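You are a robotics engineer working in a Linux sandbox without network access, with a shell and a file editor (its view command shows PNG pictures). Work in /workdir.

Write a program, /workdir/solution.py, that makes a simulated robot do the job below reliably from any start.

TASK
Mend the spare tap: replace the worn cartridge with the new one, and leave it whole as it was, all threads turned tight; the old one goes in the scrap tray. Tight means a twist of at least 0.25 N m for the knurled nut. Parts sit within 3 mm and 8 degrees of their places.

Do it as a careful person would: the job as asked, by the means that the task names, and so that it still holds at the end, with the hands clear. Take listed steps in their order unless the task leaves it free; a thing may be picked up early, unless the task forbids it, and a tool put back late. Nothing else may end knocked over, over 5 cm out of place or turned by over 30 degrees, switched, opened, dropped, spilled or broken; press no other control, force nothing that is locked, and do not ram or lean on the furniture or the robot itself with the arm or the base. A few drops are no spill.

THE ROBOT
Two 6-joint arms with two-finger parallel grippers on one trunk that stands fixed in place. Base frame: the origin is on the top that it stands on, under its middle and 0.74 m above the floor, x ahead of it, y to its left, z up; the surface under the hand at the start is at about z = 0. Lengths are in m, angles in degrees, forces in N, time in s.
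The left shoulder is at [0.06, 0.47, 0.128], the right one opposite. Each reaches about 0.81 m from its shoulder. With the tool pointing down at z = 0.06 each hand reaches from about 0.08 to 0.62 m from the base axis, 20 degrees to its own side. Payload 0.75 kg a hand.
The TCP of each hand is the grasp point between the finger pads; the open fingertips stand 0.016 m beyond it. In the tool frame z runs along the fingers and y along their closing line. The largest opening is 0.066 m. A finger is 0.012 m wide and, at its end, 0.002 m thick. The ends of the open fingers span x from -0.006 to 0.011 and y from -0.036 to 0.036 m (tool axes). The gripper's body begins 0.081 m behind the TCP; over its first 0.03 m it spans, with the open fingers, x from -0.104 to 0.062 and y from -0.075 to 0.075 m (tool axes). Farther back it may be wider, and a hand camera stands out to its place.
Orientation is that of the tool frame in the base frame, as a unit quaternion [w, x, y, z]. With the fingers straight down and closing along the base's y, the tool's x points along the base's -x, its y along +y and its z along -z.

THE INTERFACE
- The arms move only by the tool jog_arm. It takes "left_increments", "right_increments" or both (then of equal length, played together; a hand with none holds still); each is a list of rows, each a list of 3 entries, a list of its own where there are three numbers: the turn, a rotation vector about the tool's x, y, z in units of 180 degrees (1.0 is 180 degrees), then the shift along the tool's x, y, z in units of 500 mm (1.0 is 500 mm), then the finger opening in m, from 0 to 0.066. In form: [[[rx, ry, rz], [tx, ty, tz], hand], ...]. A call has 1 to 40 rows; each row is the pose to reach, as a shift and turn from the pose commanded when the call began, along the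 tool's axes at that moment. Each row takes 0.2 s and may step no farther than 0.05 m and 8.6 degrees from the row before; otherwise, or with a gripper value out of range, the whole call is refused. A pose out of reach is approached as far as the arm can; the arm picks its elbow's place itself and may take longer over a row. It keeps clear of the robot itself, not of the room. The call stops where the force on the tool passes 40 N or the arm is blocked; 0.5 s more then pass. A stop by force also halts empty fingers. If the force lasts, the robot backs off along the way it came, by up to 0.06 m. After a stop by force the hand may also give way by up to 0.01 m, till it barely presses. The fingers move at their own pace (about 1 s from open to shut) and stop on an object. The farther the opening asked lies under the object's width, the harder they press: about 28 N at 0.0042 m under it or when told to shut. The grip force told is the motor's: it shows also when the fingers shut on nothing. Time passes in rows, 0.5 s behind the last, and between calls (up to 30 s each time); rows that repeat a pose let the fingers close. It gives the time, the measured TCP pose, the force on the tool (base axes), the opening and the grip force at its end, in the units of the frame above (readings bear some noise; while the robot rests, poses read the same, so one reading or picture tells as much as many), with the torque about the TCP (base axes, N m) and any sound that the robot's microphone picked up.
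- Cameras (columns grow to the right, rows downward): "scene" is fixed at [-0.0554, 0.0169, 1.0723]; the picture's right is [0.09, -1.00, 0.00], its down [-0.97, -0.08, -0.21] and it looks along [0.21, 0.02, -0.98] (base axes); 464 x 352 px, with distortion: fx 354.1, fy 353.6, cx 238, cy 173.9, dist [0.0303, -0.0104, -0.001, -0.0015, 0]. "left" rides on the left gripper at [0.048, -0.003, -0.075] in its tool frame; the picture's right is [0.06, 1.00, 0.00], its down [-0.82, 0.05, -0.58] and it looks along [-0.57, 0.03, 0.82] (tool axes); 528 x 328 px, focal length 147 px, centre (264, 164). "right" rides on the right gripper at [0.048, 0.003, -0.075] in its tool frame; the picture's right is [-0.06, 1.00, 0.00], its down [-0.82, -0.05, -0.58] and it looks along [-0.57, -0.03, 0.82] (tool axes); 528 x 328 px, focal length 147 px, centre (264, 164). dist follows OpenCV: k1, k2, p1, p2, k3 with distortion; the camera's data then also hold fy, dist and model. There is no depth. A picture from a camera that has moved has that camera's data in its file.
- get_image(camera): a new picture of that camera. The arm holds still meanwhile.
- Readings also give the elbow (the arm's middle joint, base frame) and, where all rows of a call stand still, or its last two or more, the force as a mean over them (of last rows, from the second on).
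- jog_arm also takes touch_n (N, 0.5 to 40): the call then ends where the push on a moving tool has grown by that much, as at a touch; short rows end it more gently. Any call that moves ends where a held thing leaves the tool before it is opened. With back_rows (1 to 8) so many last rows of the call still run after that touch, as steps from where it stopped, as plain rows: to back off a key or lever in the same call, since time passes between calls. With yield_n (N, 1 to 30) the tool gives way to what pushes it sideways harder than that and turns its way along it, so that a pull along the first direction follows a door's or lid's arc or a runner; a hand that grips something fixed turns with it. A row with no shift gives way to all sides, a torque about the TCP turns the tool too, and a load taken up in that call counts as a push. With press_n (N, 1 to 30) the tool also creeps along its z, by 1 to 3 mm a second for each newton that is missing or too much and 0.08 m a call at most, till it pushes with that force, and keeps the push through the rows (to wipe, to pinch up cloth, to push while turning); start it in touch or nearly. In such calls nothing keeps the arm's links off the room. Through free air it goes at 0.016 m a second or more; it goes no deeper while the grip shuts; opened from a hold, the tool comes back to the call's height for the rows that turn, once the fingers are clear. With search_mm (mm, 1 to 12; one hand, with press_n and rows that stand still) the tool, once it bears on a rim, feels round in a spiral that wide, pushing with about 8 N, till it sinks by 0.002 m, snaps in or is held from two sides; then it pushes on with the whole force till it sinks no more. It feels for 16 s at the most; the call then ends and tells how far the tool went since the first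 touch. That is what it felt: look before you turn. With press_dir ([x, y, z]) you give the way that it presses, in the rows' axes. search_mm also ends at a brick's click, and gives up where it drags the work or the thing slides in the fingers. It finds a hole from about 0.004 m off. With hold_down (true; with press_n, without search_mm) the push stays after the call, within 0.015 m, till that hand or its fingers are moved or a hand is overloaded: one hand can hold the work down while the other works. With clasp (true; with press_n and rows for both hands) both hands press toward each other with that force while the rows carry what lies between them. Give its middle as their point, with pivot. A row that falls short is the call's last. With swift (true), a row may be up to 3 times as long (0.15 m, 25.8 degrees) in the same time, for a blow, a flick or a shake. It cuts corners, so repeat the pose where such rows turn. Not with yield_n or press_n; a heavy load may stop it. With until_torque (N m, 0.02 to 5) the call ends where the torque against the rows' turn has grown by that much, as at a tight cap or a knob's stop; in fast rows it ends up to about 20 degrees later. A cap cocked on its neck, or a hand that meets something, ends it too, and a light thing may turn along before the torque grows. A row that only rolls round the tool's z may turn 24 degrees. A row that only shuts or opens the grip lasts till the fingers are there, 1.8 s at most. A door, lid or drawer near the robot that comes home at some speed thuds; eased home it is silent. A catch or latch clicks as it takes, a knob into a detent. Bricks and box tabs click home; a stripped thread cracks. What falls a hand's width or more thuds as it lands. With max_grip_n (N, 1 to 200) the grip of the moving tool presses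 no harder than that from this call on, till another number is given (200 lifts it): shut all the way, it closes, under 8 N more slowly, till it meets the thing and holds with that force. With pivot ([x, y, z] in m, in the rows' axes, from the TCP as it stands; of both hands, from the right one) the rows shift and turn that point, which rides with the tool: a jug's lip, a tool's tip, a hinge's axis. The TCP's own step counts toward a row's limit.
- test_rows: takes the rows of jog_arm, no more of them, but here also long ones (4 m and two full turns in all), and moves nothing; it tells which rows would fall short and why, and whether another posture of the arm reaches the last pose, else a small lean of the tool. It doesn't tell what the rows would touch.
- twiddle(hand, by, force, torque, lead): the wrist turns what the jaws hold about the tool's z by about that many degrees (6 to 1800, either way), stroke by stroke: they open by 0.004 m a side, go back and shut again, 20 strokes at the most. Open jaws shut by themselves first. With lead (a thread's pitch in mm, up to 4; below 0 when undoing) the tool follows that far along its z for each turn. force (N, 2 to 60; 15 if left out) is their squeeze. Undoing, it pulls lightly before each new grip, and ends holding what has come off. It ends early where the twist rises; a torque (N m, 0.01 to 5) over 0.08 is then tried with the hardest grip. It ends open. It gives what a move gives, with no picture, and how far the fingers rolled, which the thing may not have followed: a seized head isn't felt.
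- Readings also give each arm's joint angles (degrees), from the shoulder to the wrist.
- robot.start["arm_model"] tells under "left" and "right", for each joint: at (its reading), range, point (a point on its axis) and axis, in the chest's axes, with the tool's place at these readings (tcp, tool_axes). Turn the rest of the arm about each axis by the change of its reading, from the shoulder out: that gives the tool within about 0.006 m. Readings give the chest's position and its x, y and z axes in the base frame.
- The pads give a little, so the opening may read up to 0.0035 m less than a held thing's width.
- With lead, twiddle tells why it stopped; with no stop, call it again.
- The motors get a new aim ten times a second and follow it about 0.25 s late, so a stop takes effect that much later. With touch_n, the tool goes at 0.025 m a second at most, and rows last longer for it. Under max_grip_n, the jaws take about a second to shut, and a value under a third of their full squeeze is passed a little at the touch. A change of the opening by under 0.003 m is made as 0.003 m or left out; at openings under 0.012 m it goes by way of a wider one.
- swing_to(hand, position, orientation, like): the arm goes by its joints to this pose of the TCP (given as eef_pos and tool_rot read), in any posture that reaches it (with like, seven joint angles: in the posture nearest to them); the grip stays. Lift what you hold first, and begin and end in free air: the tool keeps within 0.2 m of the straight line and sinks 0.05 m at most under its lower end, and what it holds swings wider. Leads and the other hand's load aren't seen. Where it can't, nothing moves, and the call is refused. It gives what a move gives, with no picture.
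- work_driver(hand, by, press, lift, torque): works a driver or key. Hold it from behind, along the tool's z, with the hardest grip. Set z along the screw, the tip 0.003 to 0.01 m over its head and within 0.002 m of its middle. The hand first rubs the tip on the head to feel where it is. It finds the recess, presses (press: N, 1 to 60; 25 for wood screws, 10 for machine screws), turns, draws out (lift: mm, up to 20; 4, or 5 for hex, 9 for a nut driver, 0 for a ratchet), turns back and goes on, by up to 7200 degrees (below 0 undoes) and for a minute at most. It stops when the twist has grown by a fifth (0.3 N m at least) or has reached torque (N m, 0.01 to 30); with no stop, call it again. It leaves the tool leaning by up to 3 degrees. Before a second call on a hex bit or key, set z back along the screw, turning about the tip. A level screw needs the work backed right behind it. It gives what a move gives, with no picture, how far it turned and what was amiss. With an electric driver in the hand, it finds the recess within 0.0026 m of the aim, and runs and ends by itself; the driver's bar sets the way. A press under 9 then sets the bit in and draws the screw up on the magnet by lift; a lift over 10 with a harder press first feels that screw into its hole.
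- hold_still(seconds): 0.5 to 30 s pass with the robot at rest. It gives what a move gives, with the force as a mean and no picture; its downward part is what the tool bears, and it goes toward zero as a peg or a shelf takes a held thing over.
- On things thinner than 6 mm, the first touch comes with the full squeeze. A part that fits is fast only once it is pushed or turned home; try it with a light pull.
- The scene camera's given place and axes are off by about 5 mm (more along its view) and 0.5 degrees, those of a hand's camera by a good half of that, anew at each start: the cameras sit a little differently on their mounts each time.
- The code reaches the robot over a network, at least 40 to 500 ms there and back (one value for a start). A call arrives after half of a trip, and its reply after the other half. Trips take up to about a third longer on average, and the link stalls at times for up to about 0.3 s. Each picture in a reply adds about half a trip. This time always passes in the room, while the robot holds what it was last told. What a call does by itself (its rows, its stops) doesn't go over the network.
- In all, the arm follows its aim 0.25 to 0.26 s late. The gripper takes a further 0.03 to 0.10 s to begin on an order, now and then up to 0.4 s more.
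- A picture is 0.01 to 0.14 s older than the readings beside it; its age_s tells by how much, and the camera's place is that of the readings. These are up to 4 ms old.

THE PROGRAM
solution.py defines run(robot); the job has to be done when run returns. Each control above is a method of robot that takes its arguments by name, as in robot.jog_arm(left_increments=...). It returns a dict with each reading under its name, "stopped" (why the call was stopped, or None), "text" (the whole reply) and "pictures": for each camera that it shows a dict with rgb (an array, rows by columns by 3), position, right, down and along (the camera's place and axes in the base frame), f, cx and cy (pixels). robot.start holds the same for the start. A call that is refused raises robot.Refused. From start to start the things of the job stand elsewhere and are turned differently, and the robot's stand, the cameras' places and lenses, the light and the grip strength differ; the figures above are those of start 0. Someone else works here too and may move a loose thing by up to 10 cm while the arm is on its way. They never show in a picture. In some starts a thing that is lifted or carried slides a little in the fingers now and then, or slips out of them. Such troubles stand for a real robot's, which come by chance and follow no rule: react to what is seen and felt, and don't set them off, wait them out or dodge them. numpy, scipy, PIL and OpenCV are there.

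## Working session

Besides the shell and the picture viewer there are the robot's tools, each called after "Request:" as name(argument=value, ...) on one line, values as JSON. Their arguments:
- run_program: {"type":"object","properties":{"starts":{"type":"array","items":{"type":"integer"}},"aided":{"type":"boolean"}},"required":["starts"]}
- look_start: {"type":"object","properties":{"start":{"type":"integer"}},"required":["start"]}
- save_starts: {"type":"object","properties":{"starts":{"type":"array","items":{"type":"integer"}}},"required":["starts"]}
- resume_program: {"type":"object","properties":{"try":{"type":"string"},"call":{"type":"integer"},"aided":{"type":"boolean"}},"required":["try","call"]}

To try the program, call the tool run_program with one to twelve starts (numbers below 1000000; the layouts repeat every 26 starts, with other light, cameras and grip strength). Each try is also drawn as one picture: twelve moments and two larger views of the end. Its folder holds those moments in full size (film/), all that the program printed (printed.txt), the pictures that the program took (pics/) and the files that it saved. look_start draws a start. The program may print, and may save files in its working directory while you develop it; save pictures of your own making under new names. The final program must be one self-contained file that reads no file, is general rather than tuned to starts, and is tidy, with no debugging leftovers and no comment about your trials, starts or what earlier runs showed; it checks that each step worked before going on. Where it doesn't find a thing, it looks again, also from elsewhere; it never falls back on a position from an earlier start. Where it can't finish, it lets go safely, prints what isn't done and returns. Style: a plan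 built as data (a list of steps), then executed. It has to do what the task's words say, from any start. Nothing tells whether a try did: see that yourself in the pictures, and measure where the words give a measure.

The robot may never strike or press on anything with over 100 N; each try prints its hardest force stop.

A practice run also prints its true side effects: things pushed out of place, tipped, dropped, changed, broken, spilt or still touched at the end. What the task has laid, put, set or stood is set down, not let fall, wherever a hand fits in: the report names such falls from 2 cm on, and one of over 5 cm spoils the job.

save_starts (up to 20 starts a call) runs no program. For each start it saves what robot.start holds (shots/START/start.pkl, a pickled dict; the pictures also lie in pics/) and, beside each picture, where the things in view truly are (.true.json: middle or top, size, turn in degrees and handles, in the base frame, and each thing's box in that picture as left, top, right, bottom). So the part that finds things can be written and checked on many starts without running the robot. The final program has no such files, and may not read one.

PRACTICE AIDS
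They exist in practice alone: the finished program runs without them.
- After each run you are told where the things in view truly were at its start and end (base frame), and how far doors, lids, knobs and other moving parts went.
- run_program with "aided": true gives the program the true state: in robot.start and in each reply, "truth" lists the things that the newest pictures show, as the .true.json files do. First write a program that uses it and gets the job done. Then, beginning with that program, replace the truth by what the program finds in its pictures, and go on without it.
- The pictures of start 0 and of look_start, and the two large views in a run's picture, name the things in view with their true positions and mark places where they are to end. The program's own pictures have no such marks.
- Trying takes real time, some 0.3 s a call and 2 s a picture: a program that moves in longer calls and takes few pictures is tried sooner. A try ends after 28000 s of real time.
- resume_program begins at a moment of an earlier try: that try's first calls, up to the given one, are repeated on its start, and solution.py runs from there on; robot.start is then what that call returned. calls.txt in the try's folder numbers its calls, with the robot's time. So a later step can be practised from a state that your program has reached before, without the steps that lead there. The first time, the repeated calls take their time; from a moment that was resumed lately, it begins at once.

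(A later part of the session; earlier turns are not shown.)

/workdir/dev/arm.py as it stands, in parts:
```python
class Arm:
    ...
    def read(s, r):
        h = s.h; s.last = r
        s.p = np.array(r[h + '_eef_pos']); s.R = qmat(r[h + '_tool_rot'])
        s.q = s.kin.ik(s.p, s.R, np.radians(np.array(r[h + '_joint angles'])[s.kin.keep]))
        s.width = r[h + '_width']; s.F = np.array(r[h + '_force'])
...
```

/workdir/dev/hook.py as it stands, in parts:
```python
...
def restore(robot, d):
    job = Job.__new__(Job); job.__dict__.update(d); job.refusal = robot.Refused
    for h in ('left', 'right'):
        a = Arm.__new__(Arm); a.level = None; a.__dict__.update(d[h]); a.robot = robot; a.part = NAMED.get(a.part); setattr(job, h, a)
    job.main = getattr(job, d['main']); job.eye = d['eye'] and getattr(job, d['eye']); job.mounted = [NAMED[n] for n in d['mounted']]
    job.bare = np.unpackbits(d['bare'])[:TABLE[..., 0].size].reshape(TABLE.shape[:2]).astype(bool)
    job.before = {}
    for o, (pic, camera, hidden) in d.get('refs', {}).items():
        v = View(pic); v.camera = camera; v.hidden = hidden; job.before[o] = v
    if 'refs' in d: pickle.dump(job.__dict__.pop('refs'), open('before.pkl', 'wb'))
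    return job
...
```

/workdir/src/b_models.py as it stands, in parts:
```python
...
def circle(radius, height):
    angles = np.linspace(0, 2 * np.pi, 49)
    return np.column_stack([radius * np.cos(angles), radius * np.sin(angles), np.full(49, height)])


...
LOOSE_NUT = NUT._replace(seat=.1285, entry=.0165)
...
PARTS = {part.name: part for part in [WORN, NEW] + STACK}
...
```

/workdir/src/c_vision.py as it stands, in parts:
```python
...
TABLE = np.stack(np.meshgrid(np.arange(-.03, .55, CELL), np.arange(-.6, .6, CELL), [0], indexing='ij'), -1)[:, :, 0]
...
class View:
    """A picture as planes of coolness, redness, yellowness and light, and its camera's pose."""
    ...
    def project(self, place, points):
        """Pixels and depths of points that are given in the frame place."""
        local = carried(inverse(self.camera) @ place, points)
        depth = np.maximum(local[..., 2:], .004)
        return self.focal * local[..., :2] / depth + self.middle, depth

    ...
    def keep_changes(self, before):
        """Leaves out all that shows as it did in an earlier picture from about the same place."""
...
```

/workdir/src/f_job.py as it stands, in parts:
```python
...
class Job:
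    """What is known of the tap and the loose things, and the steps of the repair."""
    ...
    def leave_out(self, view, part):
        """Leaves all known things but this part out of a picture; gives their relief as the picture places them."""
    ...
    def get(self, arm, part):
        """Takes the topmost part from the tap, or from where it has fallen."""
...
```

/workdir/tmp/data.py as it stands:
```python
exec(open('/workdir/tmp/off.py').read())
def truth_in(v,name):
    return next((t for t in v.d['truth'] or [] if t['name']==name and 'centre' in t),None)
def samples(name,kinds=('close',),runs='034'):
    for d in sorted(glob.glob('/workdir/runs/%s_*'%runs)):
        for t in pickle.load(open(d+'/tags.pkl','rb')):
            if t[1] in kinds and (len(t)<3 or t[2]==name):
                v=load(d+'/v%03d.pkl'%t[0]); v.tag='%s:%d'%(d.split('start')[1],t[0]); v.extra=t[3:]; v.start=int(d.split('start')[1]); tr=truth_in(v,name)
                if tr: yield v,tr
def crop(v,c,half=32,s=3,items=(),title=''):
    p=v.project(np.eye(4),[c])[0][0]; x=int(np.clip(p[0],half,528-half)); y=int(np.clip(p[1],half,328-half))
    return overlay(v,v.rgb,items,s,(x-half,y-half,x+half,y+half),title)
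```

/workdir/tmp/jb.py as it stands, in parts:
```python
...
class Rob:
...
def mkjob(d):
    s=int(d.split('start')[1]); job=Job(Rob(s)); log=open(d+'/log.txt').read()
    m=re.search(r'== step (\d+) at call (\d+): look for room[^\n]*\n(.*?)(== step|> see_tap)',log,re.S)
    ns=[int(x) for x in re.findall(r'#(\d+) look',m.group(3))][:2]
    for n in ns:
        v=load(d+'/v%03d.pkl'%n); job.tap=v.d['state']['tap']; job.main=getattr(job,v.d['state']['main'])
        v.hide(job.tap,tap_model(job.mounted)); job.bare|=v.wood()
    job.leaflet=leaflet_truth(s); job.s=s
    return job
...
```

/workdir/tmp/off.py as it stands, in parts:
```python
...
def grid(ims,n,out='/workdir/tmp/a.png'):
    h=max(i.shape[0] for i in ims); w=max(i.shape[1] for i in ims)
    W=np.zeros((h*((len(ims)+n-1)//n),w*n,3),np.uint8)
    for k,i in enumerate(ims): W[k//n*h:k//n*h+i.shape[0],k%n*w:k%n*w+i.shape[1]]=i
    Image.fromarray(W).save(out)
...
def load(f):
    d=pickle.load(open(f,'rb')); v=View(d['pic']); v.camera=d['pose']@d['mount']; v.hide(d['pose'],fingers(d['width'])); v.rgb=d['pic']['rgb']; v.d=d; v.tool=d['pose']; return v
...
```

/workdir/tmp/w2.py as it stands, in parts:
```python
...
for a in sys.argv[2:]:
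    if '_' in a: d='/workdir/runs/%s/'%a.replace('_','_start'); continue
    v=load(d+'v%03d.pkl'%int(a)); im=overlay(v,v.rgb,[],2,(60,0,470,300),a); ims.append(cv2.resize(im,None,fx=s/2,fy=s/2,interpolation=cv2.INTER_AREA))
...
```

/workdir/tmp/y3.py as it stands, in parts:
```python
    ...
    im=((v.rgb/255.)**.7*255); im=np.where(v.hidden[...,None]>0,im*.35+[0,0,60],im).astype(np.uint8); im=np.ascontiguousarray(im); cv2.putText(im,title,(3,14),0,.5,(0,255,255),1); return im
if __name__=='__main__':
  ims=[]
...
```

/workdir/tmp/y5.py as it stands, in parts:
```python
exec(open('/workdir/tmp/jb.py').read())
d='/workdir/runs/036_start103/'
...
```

```bash
cd /workdir && export OMP_NUM_THREADS=1 OPENBLAS_NUM_THREADS=1; cat > tmp/y6.py <<'E'
# y6 SCALE run_start n n ...: pictures; outlooks with their masks
exec(open('/workdir/tmp/jb.py').read())
N=dict(PARTS,loose=LOOSE_NUT)
def job_at(v,s,d):
    job=Job(Rob(s)); st=v.d['state']
    for k in 'tap leaflet places resting failures'.split(): setattr(job,k,st[k])
    job.mounted=[N[n] for n in st['mounted']]; job.main=getattr(job,st['main'])
    job.bare=np.unpackbits(st['bare'])[:TABLE[...,0].size].reshape(TABLE.shape[:2]).astype(bool)
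    for h in 'left','right':
        a=getattr(job,h); a.__dict__.update(st[h]); a.part=N.get(a.part)
    for o,(pic,camera,hidden) in pickle.load(open(d+'before.pkl','rb')).items():
        b=View(pic); b.camera=camera; b.hidden=hidden; b.rgb=pic['rgb']; job.before[o]=b
    return job
def surveys(d):
    out={}; part=None
    for l in open(d+'log.txt'):
        m=re.match(r'\s+> survey ?(.*)',l)
        if m: part=m.group(1).strip()
        m=re.match(r'\s+< survey (\(.*\)) at (\d+)',l)
        if m and part: out[int(m.group(2))]=(eval(m.group(1)),PARTS[part])
    return out
def masked(d,n):
    v=load(d+'v%03d.pkl'%n); job=job_at(v,int(d.split('start')[1][:-1]),d); o,part=surveys(d)[n]
    job.leave_out(v,part); v.keep_changes(job.before[o]); return v,job,o,part
def shown(v,title='',s=1,name=None):
    im=((v.rgb/255.)**.7*255); im=np.where(v.hidden[...,None]>0,im*.6+[0,0,50],im).astype(np.uint8)[:220]; im=cv2.resize(im,None,fx=s,fy=s,interpolation=cv2.INTER_CUBIC)
    for t in v.d['truth'] or []:
        if t['name']==name and 'centre' in t: cv2.circle(im,tuple(np.rint(v.project(np.eye(4),[t['centre']])[0][0]*s).astype(int)),int(22*s),(0,255,0),1)
    cv2.putText(im,title,(3,14),0,.5,(0,255,255),1); return im
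if __name__=='__main__':
  ims=[]; s=float(sys.argv[1])
  for a in sys.argv[2:]:
    if '_' in a: d='/workdir/runs/%s/'%a.replace('_','_start'); S=surveys(d); continue
    n=int(a)
    if n in S: v,job,o,part=masked(d,n); ims.append(shown(v,a,s,part.name))
    else: v=load(d+'v%03d.pkl'%n); v.hidden[:]=0; ims.append(shown(v,a,s))
  grid(ims,int(1700/528/s))
E
./lv 037_start107 washer 582 700
```

```text
!! DROP thrust washer [242 -55 245]
!! put on the thrust washer: the thrust washer has left the fingers
 #586 look washer [256, -119, 17] y20 t90
 < survey (0.22, -0.1) at 586
 likely thrust washer 25 spots 0.2s: 0.43 [93 -164 3] t0; 0.39 [248 -99 26] t0; 0.38 [141 -186 8] t0; 0.35 [164 -267 9] t0; 0.35 [117 -197 8] t0
 #589 look washer [256, -119, 17] y20 t90
 < survey (0.34, -0.1) at 589
 likely thrust washer 17 spots 0.2s: 0.35 [256 -124 -0] t0; 0.34 [259 -123 26] t0; 0.30 [246 -64 16] t0; 0.27 [285 -226 4] t0; 0.25 [227 -282 4] t0
 #592 look washer [256, -119, 17] y20 t90
 < survey (0.1, -0.1) at 592
 likely thrust washer 16 spots 0.1s: 0.44 [94 -176 3] t0; 0.39 [255 -144 4] t0; 0.36 [244 -110 21] t0; 0.32 [139 -198 4] t0; 0.31 [241 -115 -1] t0
 #597 look washer [256, -119, 17] y20 t90
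 < survey (0.22, 0.1) at 597
 likely thrust washer 9 spots 0.1s: 0.41 [212 118 -0] t0; 0.24 [272 -72 -1] t0; 0.22 [272 -64 16] t0; 0.21 [121 125 3] t0; 0.00 [115 94 -1] t0
 #600 look washer [256, -119, 17] y20 t90
 < survey (0.34, 0.1) at 600
 likely thrust washer 6 spots 0.1s: 0.26 [296 -68 -1] t0; 0.26 [295 -59 16] t0; 0.20 [249 -76 21] t0; 0.19 [276 -74 9] t0; 0.19 [325 -51 4] t0
 #603 look washer [256, -119, 17] y20 t90
 < survey (0.1, 0.1) at 603
 likely thrust washer 6 spots 0.0s: 0.33 [67 134 -0] t0; 0.29 [50 176 9] t0; 0.00 [222 158 -1] t0; 0.00 [38 153 -1] t0; 0.00 [87 104 -1] t0
 #608 look washer [256, -119, 17] y20 t90
 < survey (0.22, -0.3) at 608
 likely thrust washer 24 spots 0.2s: 0.56 [361 -322 3] t0; 0.40 [287 -182 -0] t0; 0.39 [313 -264 4] t0; 0.38 [179 -278 4] t0; 0.38 [244 -280 -1] t0
 #611 look 
 likely thrust washer 1 spots 0.0s: 0.45 [361 -308 8] t0
 fit_loose 0.56 [360 -322 6]
 < find_loose 0.50 [361 -308 8] t0
 < choose (Grasp(stage=0, yaw=0, pitch=0), 0)
 #614 look 
 fit_loose 0.29 [359 -303 10]
!! put on the thrust washer: the thrust washer is not as it seemed
 #617 look washer [256, -119, 17] y20 t90
 < survey (0.34, -0.3) at 617
 likely thrust washer 19 spots 0.2s: 0.59 [362 -316 -1] t0; 0.36 [374 -321 9] t0; 0.33 [266 -128 -1] t0; 0.29 [298 -241 4] t0; 0.23 [247 -309 -1] t0
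 #620 look 
 likely thrust washer 1 spots 0.0s: 0.53 [367 -310 -2] t0
 fit_loose 0.59 [367 -323 -10]
 < find_loose 0.56 [367 -310 -2] t0
 < choose (Grasp(stage=0, yaw=-30, pitch=0), 0)
 #623 look 
 fit_loose 0.27 [364 -300 -10]
!! put on the thrust washer: the thrust washer is not as it seemed
 #626 look washer [256, -119, 17] y20 t90
 < survey (0.34, -0.3) at 626
 likely thrust washer 18 spots 0.2s: 0.53 [366 -323 -1] t0; 0.33 [267 -134 8] t0; 0.28 [293 -240 -1] t0; 0.27 [425 -472 4] t0; 0.25 [234 -296 4] t0
 #629 look washer [256, -119, 17] y20 t90
 < survey (0.22, -0.3) at 629
 likely thrust washer 26 spots 0.2s: 0.50 [366 -331 -1] t0; 0.47 [316 -269 3] t0; 0.43 [285 -185 4] t0; 0.41 [245 -257 9] t0; 0.37 [179 -280 3] t0
 #632 look washer [256, -119, 17] y20 t90
 < survey (0.34, -0.1) at 632
 likely thrust washer 17 spots 0.2s: 0.38 [256 -124 9] t0; 0.36 [259 -123 26] t0; 0.29 [286 -225 9] t0; 0.26 [229 -279 9] t0; 0.00 [294 -55 16] t0
 #635 look washer [256, -119, 17] y20 t90
 < survey (0.22, -0.1) at 635
 likely thrust washer 21 spots 0.2s: 0.37 [163 -270 4] t0; 0.36 [91 -165 -1] t0; 0.36 [141 -186 8] t0; 0.36 [117 -197 8] t0; 0.35 [257 -133 -1] t0
 #638 look 
 < survey (0.1, -0.3) at 638
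 likely thrust washer 14 spots 0.1s: 0.44 [276 -190 9] t0; 0.38 [175 -283 -1] t0; 0.32 [143 -457 9] t0; 0.31 [146 -250 3] t0; 0.30 [254 -354 3] t0
 #641 look washer [256, -119, 17] y20 t90
 < survey (0.1, -0.1) at 641
 likely thrust washer 17 spots 0.1s: 0.44 [93 -176 3] t0; 0.40 [255 -143 4] t0; 0.39 [133 -207 -0] t0; 0.35 [71 -188 8] t0; 0.30 [242 -110 26] t0
 #646 look washer [256, -119, 17] y20 t90
 < survey (0.34, 0.1) at 646
 likely thrust washer 2 spots 0.0s: 0.22 [283 -63 26] t0; 0.21 [282 -72 -1] t0
 #649 look washer [256, -119, 17] y20 t90
 < survey (0.22, 0.1) at 649
 likely thrust washer 6 spots 0.1s: 0.43 [102 98 9] t0; 0.32 [99 125 3] t0; 0.31 [116 100 -0] t0; 0.26 [272 -66 21] t0; 0.00 [300 -64 -1] t0
 #652 look washer [256, -119, 17] y20 t90
 < survey (0.1, 0.1) at 652
 likely thrust washer 6 spots 0.1s: 0.35 [201 96 9] t0; 0.33 [48 176 4] t0; 0.26 [106 124 -1] t0; 0.20 [69 188 4] t0; 0.00 [101 99 -1] t0
 #655 look washer [256, -119, 17] y20 t90
 < survey (0.34, 0.3) at 655
 likely thrust washer 0 spots 0.0s:
 #658 look washer [256, -119, 17] y20 t90
 < survey (0.22, 0.3) at 658
 likely thrust washer 4 spots 0.0s: 0.00 [93 434 -1] t0; 0.00 [66 123 -1] t0; 0.00 [145 124 -1] t0; 0.00 [65 175 -1] t0
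 #661 look washer [256, -119, 17] y20 t90
 < survey (0.1, 0.3) at 661
 likely thrust washer 7 spots 0.1s: 0.42 [82 130 3] t0; 0.22 [126 130 8] t0; 0.00 [80 209 -1] t0; 0.00 [49 164 -1] t0; 0.00 [51 209 -1] t0
 #666 look washer [256, -119, 17] y20 t90
 likely thrust washer 1 spots 0.0s: 0.00 [320 -249 -1] t0
 fit_loose 0.48 [317 -268 -9]
 < find_loose None
 #669 look washer [256, -119, 17] y20 t90
 likely thrust washer 1 spots 0.0s: 0.23 [289 -221 4] t0
 fit_loose 0.46 [288 -194 5]
 < find_loose None
 #672 look washer [256, -119, 17] y20 t90
 likely thrust washer 1 spots 0.0s: 0.38 [100 -154 4] t0
 fit_loose 0.41 [95 -174 4]
 < find_loose None
 #675 look 
 likely thrust washer 1 spots 0.0s: 0.24 [130 117 9] t0
 fit_loose 0.38 [108 99 7]
 < find_loose None
 #680 look washer [256, -119, 17] y20 t90
 likely thrust washer 1 spots 0.0s: 0.32 [73 131 -1] t1
 fit_loose 0.44 [79 128 -3]
 < find_loose None
 #685 look washer [256, -119, 17] y20 t90
 likely thrust washer 1 spots 0.0s: 0.20 [217 -228 9] t0
 fit_loose 0.28 [223 -238 10]
 < find_loose None
 > find_on_tap right thrust washer
 #688 look washer [256, -119, 17] y20 t90
 fit_hanging 0.73 [224 -2 142]
!! put on the thrust washer: the thrust washer is not to be seen
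 #691 look washer [256, -119, 17] y20 t90
 < survey (0.34, -0.3) at 691
 likely thrust washer 20 spots 0.2s: 0.53 [361 -316 -1] t0; 0.43 [279 -176 9] t0; 0.34 [290 -177 -1] t0; 0.32 [422 -469 9] t0; 0.30 [298 -241 4] t0
 #694 look washer [256, -119, 17] y20 t90
 likely thrust washer 1 spots 0.0s: 0.55 [367 -310 -2] t1
 fit_loose 0.69 [366 -323 -10]
 < find_loose 0.62 [367 -310 -2] t1
 < choose (Grasp(stage=0, yaw=-30, pitch=0), 0)
 #697 look washer [256, -119, 17] y20 t90
 fit_loose 0.29 [364 -299 -10]
!! put on the thrust washer: the thrust washer is not as it seemed
 #700 look washer [256, -119, 17] y20 t90
 < survey (0.34, -0.3) at 700
 likely thrust washer 18 spots 0.1s: 0.53 [366 -322 -1] t0; 0.34 [267 -131 3] t0; 0.27 [295 -241 3] t0; 0.24 [247 -309 4] t0; 0.00 [429 -475 -1] t0
```

```bash
cd /workdir && nproc; for d in runs/036_* runs/037_*; do echo $d $(stat -c %y $d/solution.py | cut -c12-19) $(stat -c %y $d/s00.pkl | cut -c12-19) $(stat -c %y $d/log.txt | cut -c12-19) $(stat -c %y $d/film.png | cut -c12-19) $(ls $d/v*.pkl | wc -l); done; export OMP_NUM_THREADS=1 OPENBLAS_NUM_THREADS=1; python3 tmp/y6.py 1.5 037_105 403 415 418 421 436 439 037_107 586 589 608 617
```

```text
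2
runs/036_start100 02:47:27 02:47:27 03:14:22 00:00:00 99
runs/036_start101 02:47:27 02:47:28 03:10:31 00:00:00 90
runs/036_start102 02:48:25 02:48:26 03:04:55 00:00:00 71
runs/036_start103 02:48:23 02:48:24 03:11:07 00:00:00 103
runs/036_start104 02:48:25 02:48:26 03:03:55 00:00:00 70
runs/036_start97 02:47:26 02:47:27 03:10:39 00:00:00 96
runs/036_start98 02:47:27 02:47:28 03:08:21 00:00:00 88
runs/036_start99 02:48:25 02:48:26 03:06:28 00:00:00 69
runs/037_start105 03:30:45 03:30:46 03:46:15 00:00:00 99
runs/037_start106 03:30:01 03:30:02 04:04:13 00:00:00 186
runs/037_start107 03:30:53 03:30:54 03:52:34 00:00:00 189
runs/037_start108 03:30:07 03:30:08 06:14:47 00:00:00 136
runs/037_start109 03:30:03 03:30:04 03:50:31 00:00:00 109
runs/037_start110 03:29:31 03:29:32 03:53:00 00:00:00 134
runs/037_start111 03:30:42 03:30:43 03:45:31 00:00:00 182
runs/037_start112 03:30:46 03:30:46 03:46:26 00:00:00 97
runs/037_start113 03:30:03 03:30:04 03:56:59 00:00:00 131
runs/037_start114 03:29:31 03:29:32 03:58:48 00:00:00 258
runs/037_start115 03:29:30 03:29:31 03:52:04 00:00:00 198
runs/037_start116 03:29:30 03:29:31 03:45:27 00:00:00 142
```

View /workdir/tmp/a.png

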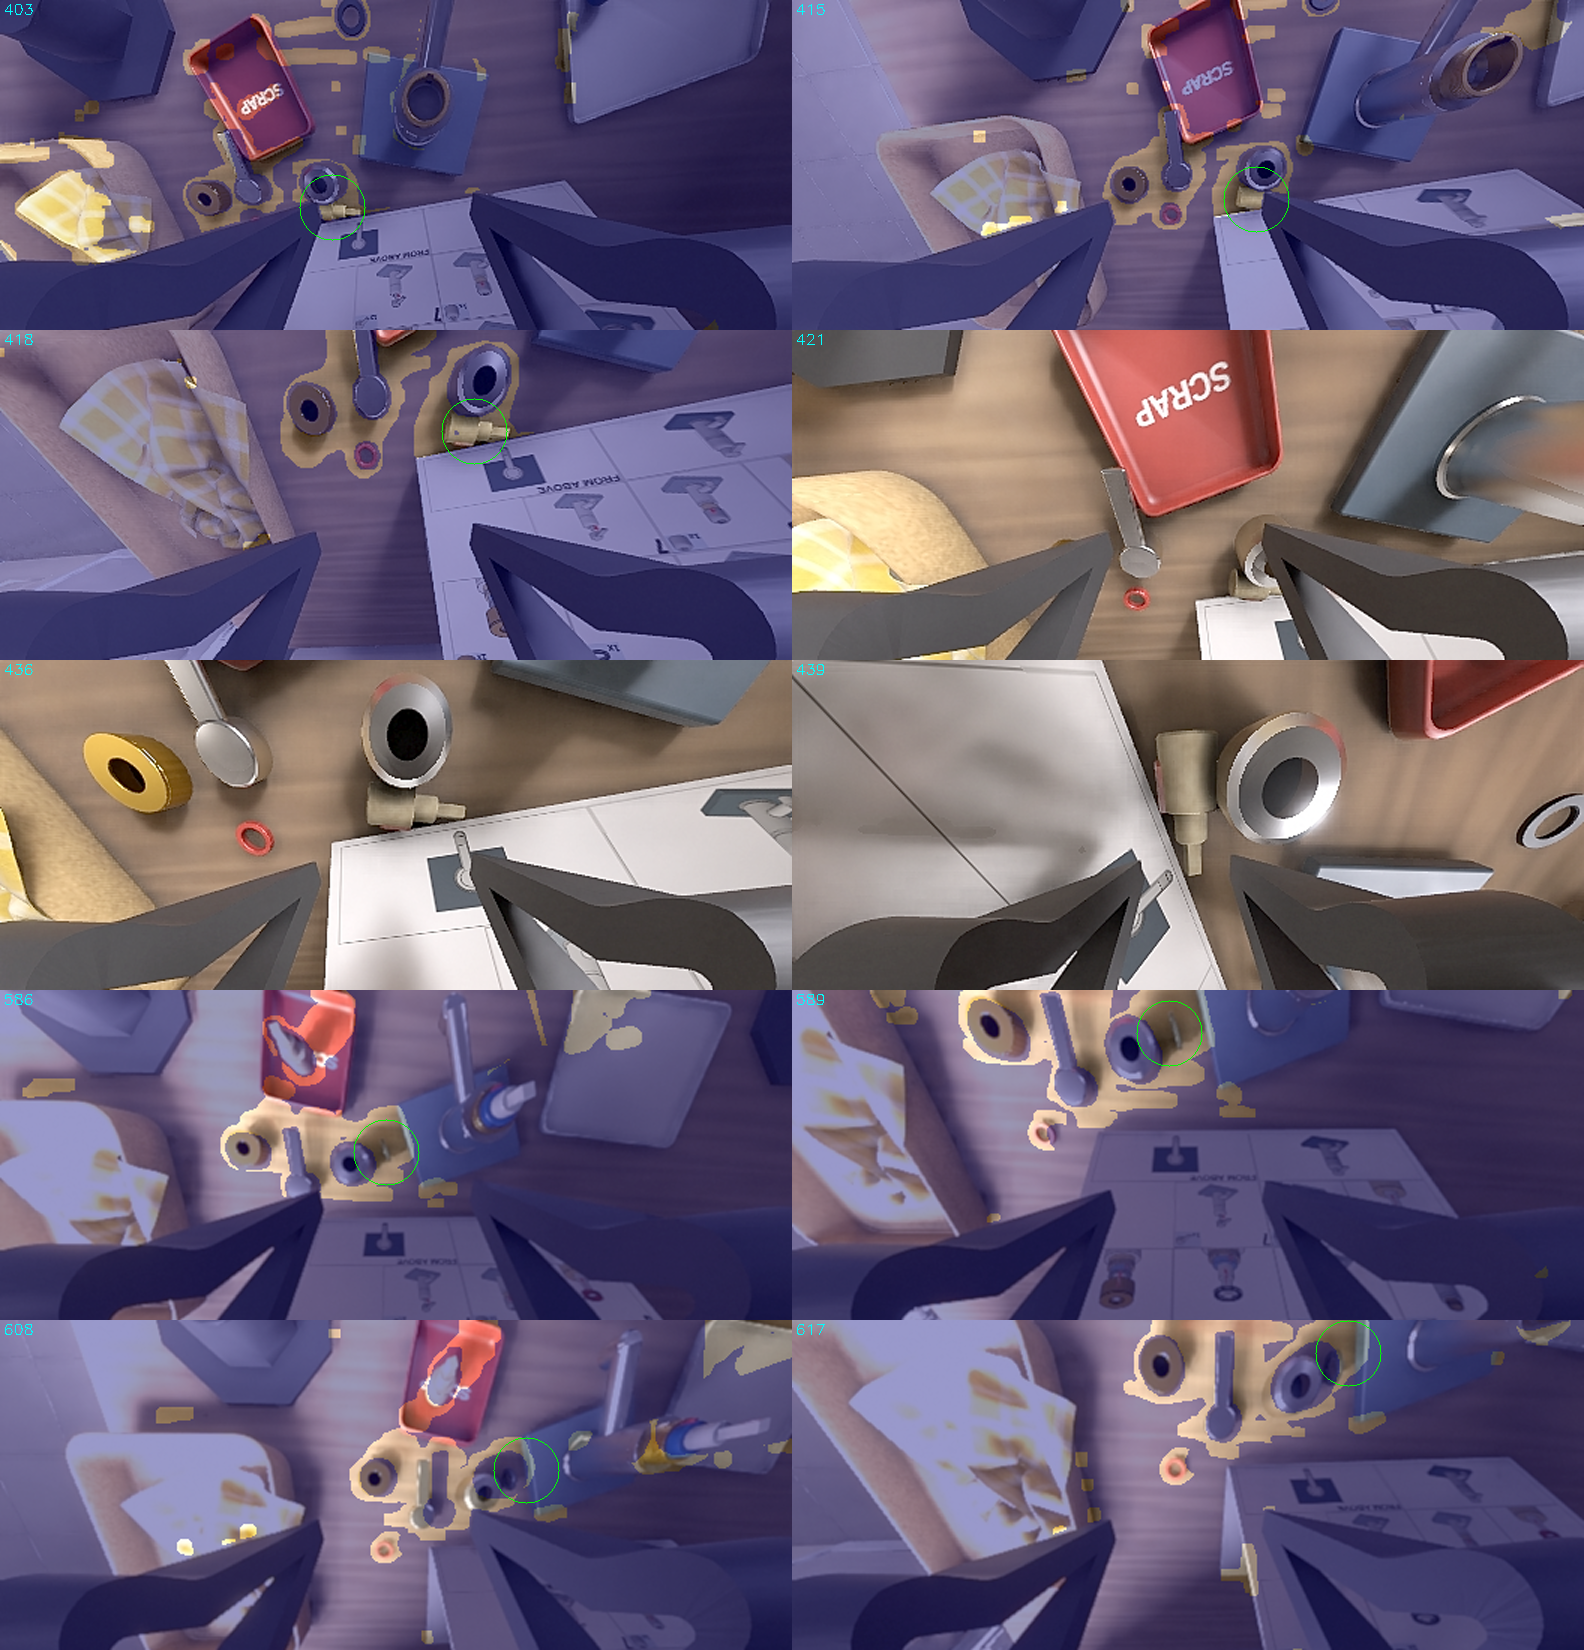

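```bash
cd /workdir && export OMP_NUM_THREADS=1 OPENBLAS_NUM_THREADS=1; W=170; export W; echo 108; ./lv 037_start108 ring 176 266 | head -50; echo 110; ./lv 037_start110 handle 85 110 | head -12; echo 111; ./lv 037_start111 ring 173 345 | grep -v 'survey\|look\|0 spots'| head -60
```

```text
108
!! DROP limiter ring [281 101 233]
!! take off the limiter ring: the limiter ring has left the fingers
 #180 look ring [232, 14, 158] y-103 t24
 < survey (0.22, 0.1) at 180
 likely limiter ring 4 spots 0.0s: 0.30 [123 148 1] t0; 0.00 [256 -73 18] t0; 0.00 [257 -78 1] t0; 0.00 [272 229 1] t0
 #183 look 
 < survey (0.34, 0.1) at 183
 likely limiter ring 3 spots 0.0s: 0.24 [275 248 10] t0; 0.00 [255 259 1] t0; 0.00 [324 229 1] t0
 #186 look 
 < survey (0.1, 0.1) at 186
 likely limiter ring 2 spots 0.0s: 0.28 [129 129 11] t0; 0.28 [219 146 10] t0
 #191 look ring [232, 14, 158] y-103 t24
 < survey (0.22, -0.1) at 191
 likely limiter ring 2 spots 0.0s: 0.31 [160 54 29] t0; 0.31 [151 68 1] t0
 #196 look ring [232, 14, 158] y-103 t24
 < survey (0.22, 0.3) at 196
 likely limiter ring 13 spots 0.1s: 0.32 [286 283 1] t0; 0.30 [142 133 5] t0; 0.26 [272 284 6] t0; 0.00 [327 335 1] t0; 0.00 [325 284 1] t0
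 #201 look 
 < survey (0.34, -0.1) at 201
 likely limiter ring 0 spots 0.0s:
 #206 look 
 < survey (0.34, 0.3) at 206
 likely limiter ring 12 spots 0.1s: 0.23 [362 266 6] t0; 0.20 [291 280 6] t0; 0.18 [329 280 6] t0; 0.00 [277 237 1] t0; 0.00 [292 345 1] t0
 #211 look 
 < survey (0.1, -0.1) at 211
 likely limiter ring 5 spots 0.0s: 0.27 [157 27 1] t0; 0.24 [145 9 23] t0; 0.22 [160 22 28] t0; 0.00 [181 -266 1] t0; 0.00 [141 13 1] t0
 #216 look ring [232, 14, 158] y-103 t24
 < survey (0.1, 0.3) at 216
 likely limiter ring 5 spots 0.0s: 0.33 [144 149 1] t0; 0.32 [272 293 6] t0; 0.00 [181 122 1] t0; 0.00 [105 189 1] t0; 0.00 [252 330 1] t0
 #221 look ring [232, 14, 158] y-103 t24
 < survey (0.22, -0.3) at 221
 likely limiter ring 5 spots 0.0s: 0.32 [270 -431 5] t0; 0.25 [171 -471 10] t0; 0.00 [323 -421 1] t0; 0.00 [314 -440 1] t0
 #224 look ring [232, 14, 158] y-103 t24
 < survey (0.34, -0.3) at 224
 likely limiter ring 5 spots 0.0s: 0.35 [398 -436 6] t0; 0.34 [351 -432 6] t0; 0.00 [435 -483 1] t0
 #227 look ring [232, 14, 158] y-103 t24
 < survey (0.1, -0.3) at 227
 likely limiter ring 0 spots 0.0s:
 #230 look ring [232, 14, 158] y-103 t24
 likely limiter ring 1 spots 0.0s: 0.33 [403 -445 5] t0
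 fit_loose 0.36 [398 -436 2]
 < find_loose None
 #233 look ring [232, 14, 158] y-103 t24
 likely limiter ring 1 spots 0.0s: 0.22 [379 -439 0] t0
 fit_loose 0.34 [401 -434 -6]
 < find_loose None
 > find_on_tap left limiter ring
 #238 look ring [232, 14, 158] y-103 t24
 fit_hanging 0.77 [231 22 163]
 > pull left limiter ring
110
!! DROP mixer handle [205 -21 232]
!! take off the mixer handle: the mixer handle has left the fingers
 #89 look handle [-379, -206, -728] y-70 t0
 < survey (0.22, -0.1) at 89
 likely mixer handle 3 spots 3.4s: 0.47 [167 -140 21] t92; 0.44 [208 -146 21] t88; 0.44 [194 -135 16] t92; 0.43 [175 -152 26] t88; 0.34 [180 -136 19] t180
 #94 look handle [-379, -206, -728] y-70 t0
 < survey (0.22, 0.1) at 94
 likely mixer handle 6 spots 6.5s: 0.33 [225 114 38] t89; 0.30 [231 121 13] t0; 0.28 [243 87 26] t0; 0.27 [248 89 43] t90; 0.00 [230 122 9] t0
 #99 look handle [-379, -206, -728] y-70 t0
 < survey (0.1, -0.1) at 99
 likely mixer handle 1 spots 0.7s: 0.37 [223 -135 21] t89; 0.00 [191 -156 9] t0; 0.00 [195 -153 9] t0; 0.00 [209 -147 9] t0; 0.00 [193 -153 9] t0
 #104 look handle [-379, -206, -728] y-70 t0
111
!! DROP limiter ring [257 -45 234]
!! take off the limiter ring: the limiter ring has left the fingers
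 likely limiter ring 19 spots 0.1s: 0.33 [220 -92 18] t0; 0.32 [217 -92 6] t0; 0.28 [244 -76 1] t0; 0.27 [247 -75 18] t0; 0.26 [151 27 6] t0
 likely limiter ring 8 spots 0.1s: 0.26 [249 -82 6] t0; 0.26 [253 -83 28] t0; 0.00 [225 -143 1] t0; 0.00 [234 -233 1] t0; 0.00 [288 -153 1] t0
 likely limiter ring 13 spots 0.1s: 0.47 [188 -178 6] t0; 0.37 [219 -80 6] t0; 0.35 [219 -80 28] t0; 0.35 [219 -80 18] t0; 0.30 [243 -65 28] t0
 likely limiter ring 2 spots 0.0s: 0.26 [274 -69 11] t0; 0.26 [265 -49 18] t0
 likely limiter ring 1 spots 0.0s: 0.00 [38 254 1] t0
 likely limiter ring 14 spots 0.1s: 0.37 [162 -197 11] t0; 0.29 [170 -229 5] t0; 0.28 [217 -126 23] t0; 0.28 [166 -138 11] t0; 0.28 [183 -135 5] t0
 likely limiter ring 6 spots 0.1s: 0.38 [454 -490 1] t0; 0.27 [262 -155 1] t0; 0.27 [241 -235 6] t0; 0.00 [301 -281 1] t0; 0.00 [307 -229 1] t0
 likely limiter ring 5 spots 0.0s: 0.44 [170 -202 1] t0; 0.00 [153 -271 1] t0; 0.00 [173 -227 1] t0; 0.00 [222 -281 1] t0; 0.00 [229 -219 1] t0
 likely limiter ring 4 spots 0.0s: 0.28 [323 127 5] t0; 0.00 [226 177 1] t0; 0.00 [349 192 1] t0; 0.00 [135 151 1] t0
 likely limiter ring 3 spots 0.0s: 0.30 [43 251 10] t0; 0.00 [143 139 1] t0; 0.00 [63 151 1] t0
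 likely limiter ring 1 spots 0.0s: 0.45 [187 -178 6] t0
 fit_loose 0.46 [188 -179 -3]
 < find_loose 0.45 [187 -178 6] t0
 < choose (Grasp(stage=0, yaw=30, pitch=0), 0)
 fit_loose 0.32 [185 -174 4]
!! take off the limiter ring: the limiter ring is not as it seemed
 likely limiter ring 19 spots 0.2s: 0.40 [186 -190 11] t0; 0.36 [216 -92 0] t0; 0.35 [144 -190 6] t0; 0.34 [219 -91 18] t0; 0.28 [146 24 6] t0
 likely limiter ring 13 spots 0.1s: 0.48 [184 -178 1] t0; 0.37 [217 -80 6] t0; 0.35 [218 -80 28] t0; 0.30 [236 -69 6] t0; 0.29 [253 -59 23] t0
 likely limiter ring 14 spots 0.1s: 0.36 [159 -195 5] t0; 0.28 [184 -139 10] t0; 0.27 [171 -236 5] t0; 0.26 [183 -119 10] t0; 0.26 [188 -128 28] t0
 likely limiter ring 4 spots 0.0s: 0.42 [170 -201 1] t0; 0.00 [173 -227 1] t0; 0.00 [222 -281 1] t0; 0.00 [234 -219 1] t0
 likely limiter ring 5 spots 0.1s: 0.39 [233 -238 6] t0; 0.30 [236 -147 1] t0; 0.00 [303 -281 1] t0; 0.00 [307 -229 1] t0; 0.00 [309 -177 1] t0
 likely limiter ring 6 spots 0.0s: 0.29 [67 187 11] t0; 0.00 [150 139 1] t0; 0.00 [106 177 1] t0; 0.00 [207 156 1] t0; 0.00 [63 158 1] t0
 likely limiter ring 2 spots 0.0s: 0.26 [255 -60 0] t0; 0.26 [258 -49 23] t0
 likely limiter ring 7 spots 0.1s: 0.34 [76 122 0] t0; 0.30 [14 275 1] t0; 0.26 [149 145 10] t0; 0.00 [221 195 1] t0; 0.00 [63 155 1] t0
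 likely limiter ring 1 spots 0.0s: 0.42 [189 -179 6] t0
 fit_loose 0.48 [184 -178 -3]
 < find_loose 0.45 [189 -179 6] t0
 < choose (Grasp(stage=0, yaw=75, pitch=0), 1)
 fit_loose 0.39 [183 -170 1]
!! take off the limiter ring: the limiter ring is not as it seemed
 likely limiter ring 13 spots 0.1s: 0.46 [186 -176 11] t0; 0.37 [217 -80 6] t0; 0.34 [217 -79 18] t0; 0.29 [251 -59 1] t0; 0.00 [157 17 18] t0
 likely limiter ring 14 spots 0.1s: 0.41 [157 -191 0] t0; 0.36 [199 -107 11] t0; 0.27 [172 -230 11] t0; 0.25 [151 -180 0] t0; 0.24 [181 -131 1] t0
 likely limiter ring 4 spots 0.0s: 0.35 [171 -207 11] t0; 0.00 [173 -227 1] t0; 0.00 [222 -281 1] t0; 0.00 [232 -219 1] t0
 likely limiter ring 5 spots 0.1s: 0.41 [232 -238 6] t0; 0.26 [237 -150 11] t0; 0.00 [295 -281 1] t0; 0.00 [307 -229 1] t0; 0.00 [303 -177 1] t0
 likely limiter ring 2 spots 0.0s: 0.00 [231 -61 1] t0; 0.00 [252 -53 18] t0
 likely limiter ring 2 spots 0.0s: 0.26 [268 -49 10] t0; 0.24 [270 -41 28] t0
 likely limiter ring 1 spots 0.0s: 0.00 [121 148 1] t0
 likely limiter ring 4 spots 0.0s: 0.28 [127 135 0] t0; 0.28 [34 290 10] t0; 0.28 [45 239 6] t0; 0.00 [42 209 1] t0
 likely limiter ring 1 spots 0.0s: 0.46 [189 -173 6] t0
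 fit_loose 0.33 [163 -198 5]
 < find_loose None
 likely limiter ring 1 spots 0.0s: 0.00 [250 -218 1] t0
 fit_loose 0.42 [232 -238 3]
 < find_loose None
 likely limiter ring 2 spots 0.1s: 0.27 [223 -82 6] t0; 0.24 [222 -85 28] t0
 fit_loose 0.37 [217 -80 2]
 fit_loose 0.33 [218 -80 30]
 < find_loose None
 likely limiter ring 1 spots 0.0s: 0.24 [222 -118 6] t0
 fit_loose 0.36 [198 -104 2]
 < find_loose None
 > find_on_tap right limiter ring
 fit_hanging 0.89 [236 -4 155]
 > pull right limiter ring
 > take right limiter ring
 fit_held 0.49 [2 -1 17]
!! take off the limiter ring: the limiter ring has left the fingers
 likely limiter ring 18 spots 0.1s: 0.37 [184 -189 11] t0; 0.35 [220 -92 18] t0; 0.32 [217 -92 5] t0; 0.30 [143 26 1] t0; 0.29 [154 15 28] t0
```

```bash
cd /workdir && W=170; export W; echo 112; ./lv 037_start112 worn 358 372; echo 114; ./lv 037_start114 washer 461 485 | head -30;  ./lg 037_start114 washer 640 672 | cut -c1-150; ./lv 037_start114 washer 745 750; echo 115; ./lv 037_start115 washer 470 500;  echo 116; ./lv 037_start116 cover 134 205
```

```text
112
!! DROP worn cartridge [190 -55 237]
!! put the worn cartridge in the scrap tray: the worn cartridge has left the fingers
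 #362 look worn [57, -56, 14] y178 t90
 #365 look worn [57, -56, 14] y178 t90
 < survey (0.22, -0.1) at 365
 likely worn cartridge 11 spots 1.2s: 0.35 [168 -36 21] t90; 0.32 [264 -54 22] t90; 0.31 [272 -44 44] t1; 0.31 [240 -39 12] t90; 0.30 [272 -45 56] t1
 #368 look worn [57, -56, 14] y178 t90
 < survey (0.1, -0.1) at 368
 likely worn cartridge 14 spots 1.2s: 0.86 [57 -59 11] t89; 0.53 [63 -100 22] t89; 0.52 [73 -51 22] t90; 0.43 [44 -57 12] t90; 0.40 [61 -82 11] t89
 #371 look worn [57, -56, 14] y178 t90
 likely worn cartridge 1 spots 0.6s: 0.69 [54 -39 13] t91; 0.45 [55 -65 44] t3; 0.40 [56 -78 13] t91
 fit_loose 0.85 [58 -97 13]
 fit_loose 0.40 [50 -47 4]
 fit_loose 0.54 [56 -63 10]
 < find_loose 0.77 [54 -39 13] t91; 0.47 [56 -78 13] t91; 0.42 [55 -65 44] t3
!! put the worn cartridge in the scrap tray: there is no way to take the worn cartridge
114
!! take off the thrust washer: the thrust washer has left the fingers
 #464 look
 < survey (0.1, -0.1) at 464
 likely thrust washer 3 spots 0.0s: 1.00 [75 -146 -1] t1; 0.19 [272 -229 3] t0
 #467 look
 likely thrust washer 1 spots 0.0s: 0.88 [70 -140 1] t3
 fit_loose 1.00 [74 -146 -6]
 < find_loose 0.94 [70 -140 1] t3
 < choose (Grasp(stage=0, yaw=0, pitch=0), 0)
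 #470 look
 fit_loose 0.86 [76 -143 -3]
 > take right thrust washer
 #485 look
 fit_held 0.75 [-0 -0 17]
 #640 look
 fit_held 0.82 [0.7 0.0 17.3] yaw 135.4 lean [-165.9 67.8]
 #641 926s r [119.5 -94.7 55.9] yaw -14.9 lean [2.4 -0.2] F [-0.2, -0.1, -2.3] Tz 0.01 w 32.5 g 33.1
 > aim right thrust washer
 #642 930s r [237.3 -14.5 251.9] yaw -25.7 lean [-0.5 0.2] F [-2.5, -6.4, -4.2] Tz -0.01 w 32.5 g 32.8
 #643 930s r [237.6 -13.0 228.2] yaw -25.5 lean [0.9 -0.4] F [0.7, 3.4, 2.1] Tz 0.01 w 32.5 g 33.1
 #644 look
 fit_held 0.66 [0.7 0.0 17.4] yaw 127.7 lean [-160.9 78.7]
 #645 932s r [238.3 -12.0 212.5] yaw -26.0 lean [1.6 -0.5] F [1.9, 5.0, 2.8] Tz 0.0 w 32.5 g 33.1
 #646 932s r [237.2 -12.1 198.3] yaw -25.9 lean [1.6 -0.2] F [3.9, 7.8, 1.7] Tz 0.01 w 32.5 g 33.0
 #647 933s r [236.0 -13.8 195.0] yaw -25.9 lean [1.6 -0.2] F [3.0, 6.6, 2.3] Tz 0.02 w 32.5 g 33.1
 #648 934s r [236.0 -13.1 193.7] yaw -26.0 lean [1.4 -0.2] F [2.0, 6.3, 2.1] Tz 0.02 w 32.5 g 33.0
 #649 935s r [235.7 -13.4 188.8] yaw -26.0 lean [1.6 -0.2] F [2.4, 6.8, 1.7] Tz 0.03 w 32.5 g 33.1
 #650 936s r [235.9 -13.2 187.1] yaw -25.9 lean [1.5 -0.2] F [2.4, 7.1, 1.1] Tz -0.02 w 32.5 g 32.9
 #651 look
 fit_held 0.74 [0.6 0.0 17.4] yaw 121.9 lean [-156.8 86.7]
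 > seat right thrust washer
 #652 937s r [236.9 -13.5 183.9] yaw -25.9 lean [1.5 0.2] F [2.6, 6.3, 2.3] Tz 0.01 w 32.5 g 32.9
 #653 938s r [236.7 -13.4 180.2] yaw -25.9 lean [1.6 0.2] F [3.2, 7.4, 1.9] Tz 0.05 w 32.5 g 33.0
 #654 939s r [236.8 -13.4 178.3] yaw -25.9 lean [1.5 0.2] F [2.8, 6.4, 1.4] Tz 0.02 w 32.5 g 33.2
 #655 940s r [236.8 -13.7 176.6] yaw -25.9 lean [1.5 0.2] F [3.2, 7.5, 2.1] Tz -0.01 w 32.5 g 33.3
 #656 941s r [236.4 -14.2 175.9] yaw -25.9 lean [1.7 0.1] F [-0.5, -1.6, -1.9] Tz -0.02 w 32.5 g 33.4
 #657 942s r [236.9 -13.9 175.1] yaw -25.9 lean [1.6 0.2] F [2.1, 5.0, 1.6] Tz 0.03 w 32.5 g 33.2
 #658 942s r [237.1 -14.0 170.2] yaw -25.9 lean [1.5 0.2] F [1.9, 6.5, 1.0] Tz 0.02 w 32.5 g 33.2
 #659 943s r [237.0 -14.0 168.4] yaw -25.9 lean [1.5 0.2] F [2.2, 5.4, 2.5] Tz -0.01 w 32.5 g 32.8
 #660 944s r [237.2 -13.6 167.0] yaw -25.9 lean [1.4 0.3] F [0.9, 5.5, 1.4] Tz 0.04 w 32.5 g 33.5
 #661 945s r [237.0 -14.2 162.9] yaw -25.9 lean [1.5 0.2] F [2.5, 6.4, 1.0] Tz 0.0 w 32.5 g 33.1
 #662 946s r [237.2 -13.8 160.2] yaw -25.9 lean [1.3 0.3] F [1.8, 4.9, 1.2] Tz 0.02 w 32.5 g 32.9
 #663 947s r [236.5 -13.7 159.7] yaw -25.9 lean [1.2 0.1] F [1.3, 3.6, 1.7] Tz 0.02 w 32.5 g 32.7
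 #664 948s r [236.1 -13.3 157.5] yaw -25.9 lean [1.1 0.0] F [2.1, 3.3, 1.2] Tz -0.02 w 32.5 g 32.9
 #665 949s r [236.3 -13.8 156.5] yaw -25.9 lean [0.9 0.2] F [2.7, 4.5, 7.0] Tz 0.02 w 32.5 g 33.3
 < seat True
 > release right
 #666 950s r [236.2 -13.8 156.6] yaw -25.9 lean [0.9 0.2] F [1.6, 3.5, 4.6] Tz 0.02 w 32.5 g 32.9
 #667 951s r [235.8 -13.9 156.3] yaw -25.8 lean [0.9 0.3] F [2.1, 3.9, 1.7] Tz 0.02 w 53.4 g 0.1
 #668 952s r [234.5 -15.7 158.3] yaw -25.7 lean [1.5 -0.1] F [-1.0, -2.2, -2.0] Tz 0.03 w 53.4 g 0.0
 #669 952s r [235.0 -14.9 166.8] yaw -25.9 lean [1.4 0.1] F [-1.2, -3.8, -2.5] Tz -0.04 w 53.4 g 0.1
 #670 954s r [235.0 -14.0 231.9] yaw -26.1 lean [0.5 0.4] F [-2.1, -6.4, -3.6] Tz 0.01 w 53.4 g 0.0
 > is_seated right thrust washer
 > see_tap right
 #671 look
 fit_tap 0.73 [236.2 -14.0 -1.6] yaw -25.9 lean [0.1 0.2] top [235.6 -13.7 148.4] armlean [-1.2 1.7]
 < is_seated False
!! put on the thrust washer: the thrust washer is not on its seat
 > obtain right thrust washer
 > fetch right thrust washer
 > survey thrust washer
 #672 956s r [305.1 -100.1 275.6] yaw -0.6 lean [1.1 -12.3] F [-2.3, -2.6, -2.5] Tz -0.04 w 66.1 g 0.1
 #746 look
 likely thrust washer 1 spots 0.0s: 0.32 [201 -269 -1] t0
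 fit_loose 0.40 [202 -262 -9]
 < find_loose None
 > find_on_tap right thrust washer
 #749 look
 fit_hanging 0.59 [230 -12 160]
!! put on the thrust washer: the thrust washer is not to be seen
115
 #473 look 
 #476 look washer [424, -354, 2] y-94 t0
 likely thrust washer 1 spots 0.0s: 0.98 [425 -356 2] t1
 < find_loose 0.98 [425 -356 2] t1
 < choose (Grasp(stage=0, yaw=0, pitch=0), 0)
 #479 look washer [424, -354, 2] y-94 t0
 fit_loose 0.92 [424 -354 -0]
 > take right thrust washer
!! put on the thrust washer: the fingers did not get the thrust washer
116
!! DROP dome cover [206 -156 244]
!! take off the dome cover: the dome cover has left the fingers
 #138 look cover [172, -126, 140] y-95 t0
 < survey (0.22, -0.1) at 138
 likely dome cover 0 spots 0.0s:
 #141 look cover [172, -126, 140] y-95 t0
 < survey (0.1, -0.1) at 141
 likely dome cover 2 spots 0.7s: 0.20 [16 -104 28] t135; 0.00 [-37 -89 20] t0; 0.00 [-35 -180 20] t0; 0.00 [-22 -127 23] t90; 0.00 [-22 -127 23] t90
 #144 look cover [172, -126, 140] y-95 t0
 < survey (0.22, -0.3) at 144
 likely dome cover 10 spots 3.3s: 0.43 [145 -362 27] t90; 0.35 [142 -366 23] t94; 0.32 [136 -374 28] t90; 0.29 [140 -377 28] t135; 0.29 [134 -376 28] t135
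 #147 look cover [172, -126, 140] y-95 t0
 < survey (0.34, -0.1) at 147
 likely dome cover 0 spots 0.0s:
 #150 look cover [172, -126, 140] y-95 t0
 < survey (0.1, -0.3) at 150
 likely dome cover 2 spots 0.6s: 0.54 [265 -335 22] t88; 0.47 [261 -353 22] t89; 0.45 [260 -348 22] t91; 0.44 [259 -351 22] t88; 0.33 [268 -347 33] t135
 #153 look cover [172, -126, 140] y-95 t0
 likely dome cover 1 spots 2.4s: 0.60 [258 -336 33] t88; 0.42 [257 -341 33] t90; 0.40 [252 -356 32] t88; 0.36 [251 -359 32] t91; 0.25 [260 -338 33] t133
 fit_loose 0.57 [237 -346 26]
 fit_loose 0.55 [283 -351 36]
 fit_loose 0.51 [242 -329 28]
 fit_loose 0.44 [282 -353 33]
 fit_loose 0.27 [256 -357 49]
 fit_loose 0.35 [253 -347 39]
 fit_loose 0.21 [255 -340 46]
 fit_loose 0.25 [259 -352 -3]
 < find_loose 0.59 [258 -336 33] t88; 0.49 [257 -341 33] t90; 0.45 [252 -356 32] t88; 0.40 [251 -359 32] t91; 0.30 [267 -347 29] t135
 < choose (Grasp(stage=1, yaw=0, pitch=-35), 0)
 #156 look cover [172, -126, 140] y-95 t0
 fit_loose 0.33 [245 -340 29]
 fit_loose 0.33 [288 -353 27]
 fit_loose 0.26 [240 -356 34]
 fit_loose 0.28 [279 -379 30]
 fit_loose 0.28 [261 -346 42]
!! take off the dome cover: the dome cover is not as it seemed
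 #159 look cover [172, -126, 140] y-95 t0
 < survey (0.22, -0.3) at 159
 likely dome cover 10 spots 3.4s: 0.33 [266 -342 32] t89; 0.29 [266 -337 28] t134; 0.29 [276 -341 33] t135; 0.26 [219 -329 30] t2; 0.26 [277 -336 33] t135
 #162 look cover [172, -126, 140] y-95 t0
 < survey (0.34, -0.3) at 162
 likely dome cover 8 spots 3.4s: 0.44 [256 -383 33] t90; 0.42 [244 -375 28] t91; 0.40 [286 -391 33] t90; 0.38 [285 -395 22] t88; 0.38 [274 -330 38] t135
 #165 look cover [172, -126, 140] y-95 t0
 < survey (0.1, -0.3) at 165
 likely dome cover 2 spots 0.5s: 0.53 [266 -331 23] t85; 0.44 [264 -340 22] t91; 0.44 [262 -345 27] t88; 0.32 [240 -326 33] t136; 0.30 [219 -311 33] t135
 #168 look cover [172, -126, 140] y-95 t0
 likely dome cover 1 spots 2.1s: 0.63 [256 -345 28] t87; 0.47 [261 -334 23] t96; 0.40 [258 -342 28] t94; 0.33 [254 -353 28] t88; 0.26 [239 -299 29] t134
 fit_loose 0.54 [237 -345 30]
 fit_loose 0.35 [288 -355 22]
 fit_loose 0.35 [288 -353 26]
 fit_loose 0.51 [239 -335 32]
 fit_loose 0.29 [225 -313 48]
 fit_loose 0.29 [255 -351 60]
 fit_loose 0.32 [253 -347 39]
 fit_loose 0.23 [258 -350 1]
 < find_loose 0.58 [256 -345 28] t87; 0.42 [254 -353 28] t88; 0.41 [261 -334 23] t96; 0.38 [258 -342 28] t94; 0.28 [239 -299 29] t134
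 < choose (Grasp(stage=1, yaw=180, pitch=40), 1)
 #171 look cover [172, -126, 140] y-95 t0
 fit_loose 0.21 [240 -342 24]
 fit_loose 0.21 [250 -335 31]
 fit_loose 0.22 [286 -347 32]
 fit_loose 0.24 [290 -352 36]
 fit_loose 0.36 [221 -297 45]
!! take off the dome cover: the dome cover is not as it seemed
 #174 look cover [172, -126, 140] y-95 t0
 < survey (0.22, -0.3) at 174
 likely dome cover 8 spots 2.4s: 0.26 [221 -286 28] t135; 0.26 [222 -322 28] t135; 0.26 [232 -280 33] t135; 0.24 [220 -328 30] t179; 0.23 [221 -328 20] t1
 #177 look cover [172, -126, 140] y-95 t0
 < survey (0.34, -0.3) at 177
 likely dome cover 8 spots 3.3s: 0.42 [260 -382 33] t89; 0.38 [284 -395 22] t88; 0.37 [288 -338 32] t90; 0.36 [290 -391 32] t90; 0.35 [279 -330 38] t133
 #180 look cover [172, -126, 140] y-95 t0
 < survey (0.1, -0.3) at 180
 likely dome cover 4 spots 1.0s: 0.62 [265 -334 22] t88; 0.58 [259 -351 22] t91; 0.57 [260 -349 22] t88; 0.53 [270 -312 22] t88; 0.34 [267 -347 33] t135
 #183 look cover [172, -126, 140] y-95 t0
 likely dome cover 1 spots 2.1s: 0.69 [255 -343 28] t87; 0.50 [255 -341 28] t92; 0.25 [240 -293 33] t135; 0.23 [259 -335 33] t136; 0.17 [257 -337 20] t178
 fit_loose 0.65 [238 -340 27]
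 fit_loose 0.62 [284 -353 22]
 fit_loose 0.30 [200 -281 43]
 fit_loose 0.31 [255 -355 50]
 fit_loose 0.25 [258 -349 38]
 fit_loose 0.25 [258 -345 12]
 < find_loose 0.67 [255 -343 28] t87; 0.56 [255 -341 28] t92; 0.28 [240 -293 33] t135; 0.27 [259 -335 33] t136; 0.21 [257 -337 20] t178
 < choose (Grasp(stage=2, yaw=0, pitch=0), 0)
 #186 look cover [172, -126, 140] y-95 t0
 fit_loose 0.71 [235 -341 18]
 fit_loose 0.53 [279 -353 30]
 fit_loose 0.23 [223 -296 46]
 fit_loose 0.24 [252 -352 52]
 fit_loose 0.18 [255 -346 40]
 > take right dome cover
!! take off the dome cover: the fingers did not get the dome cover
```

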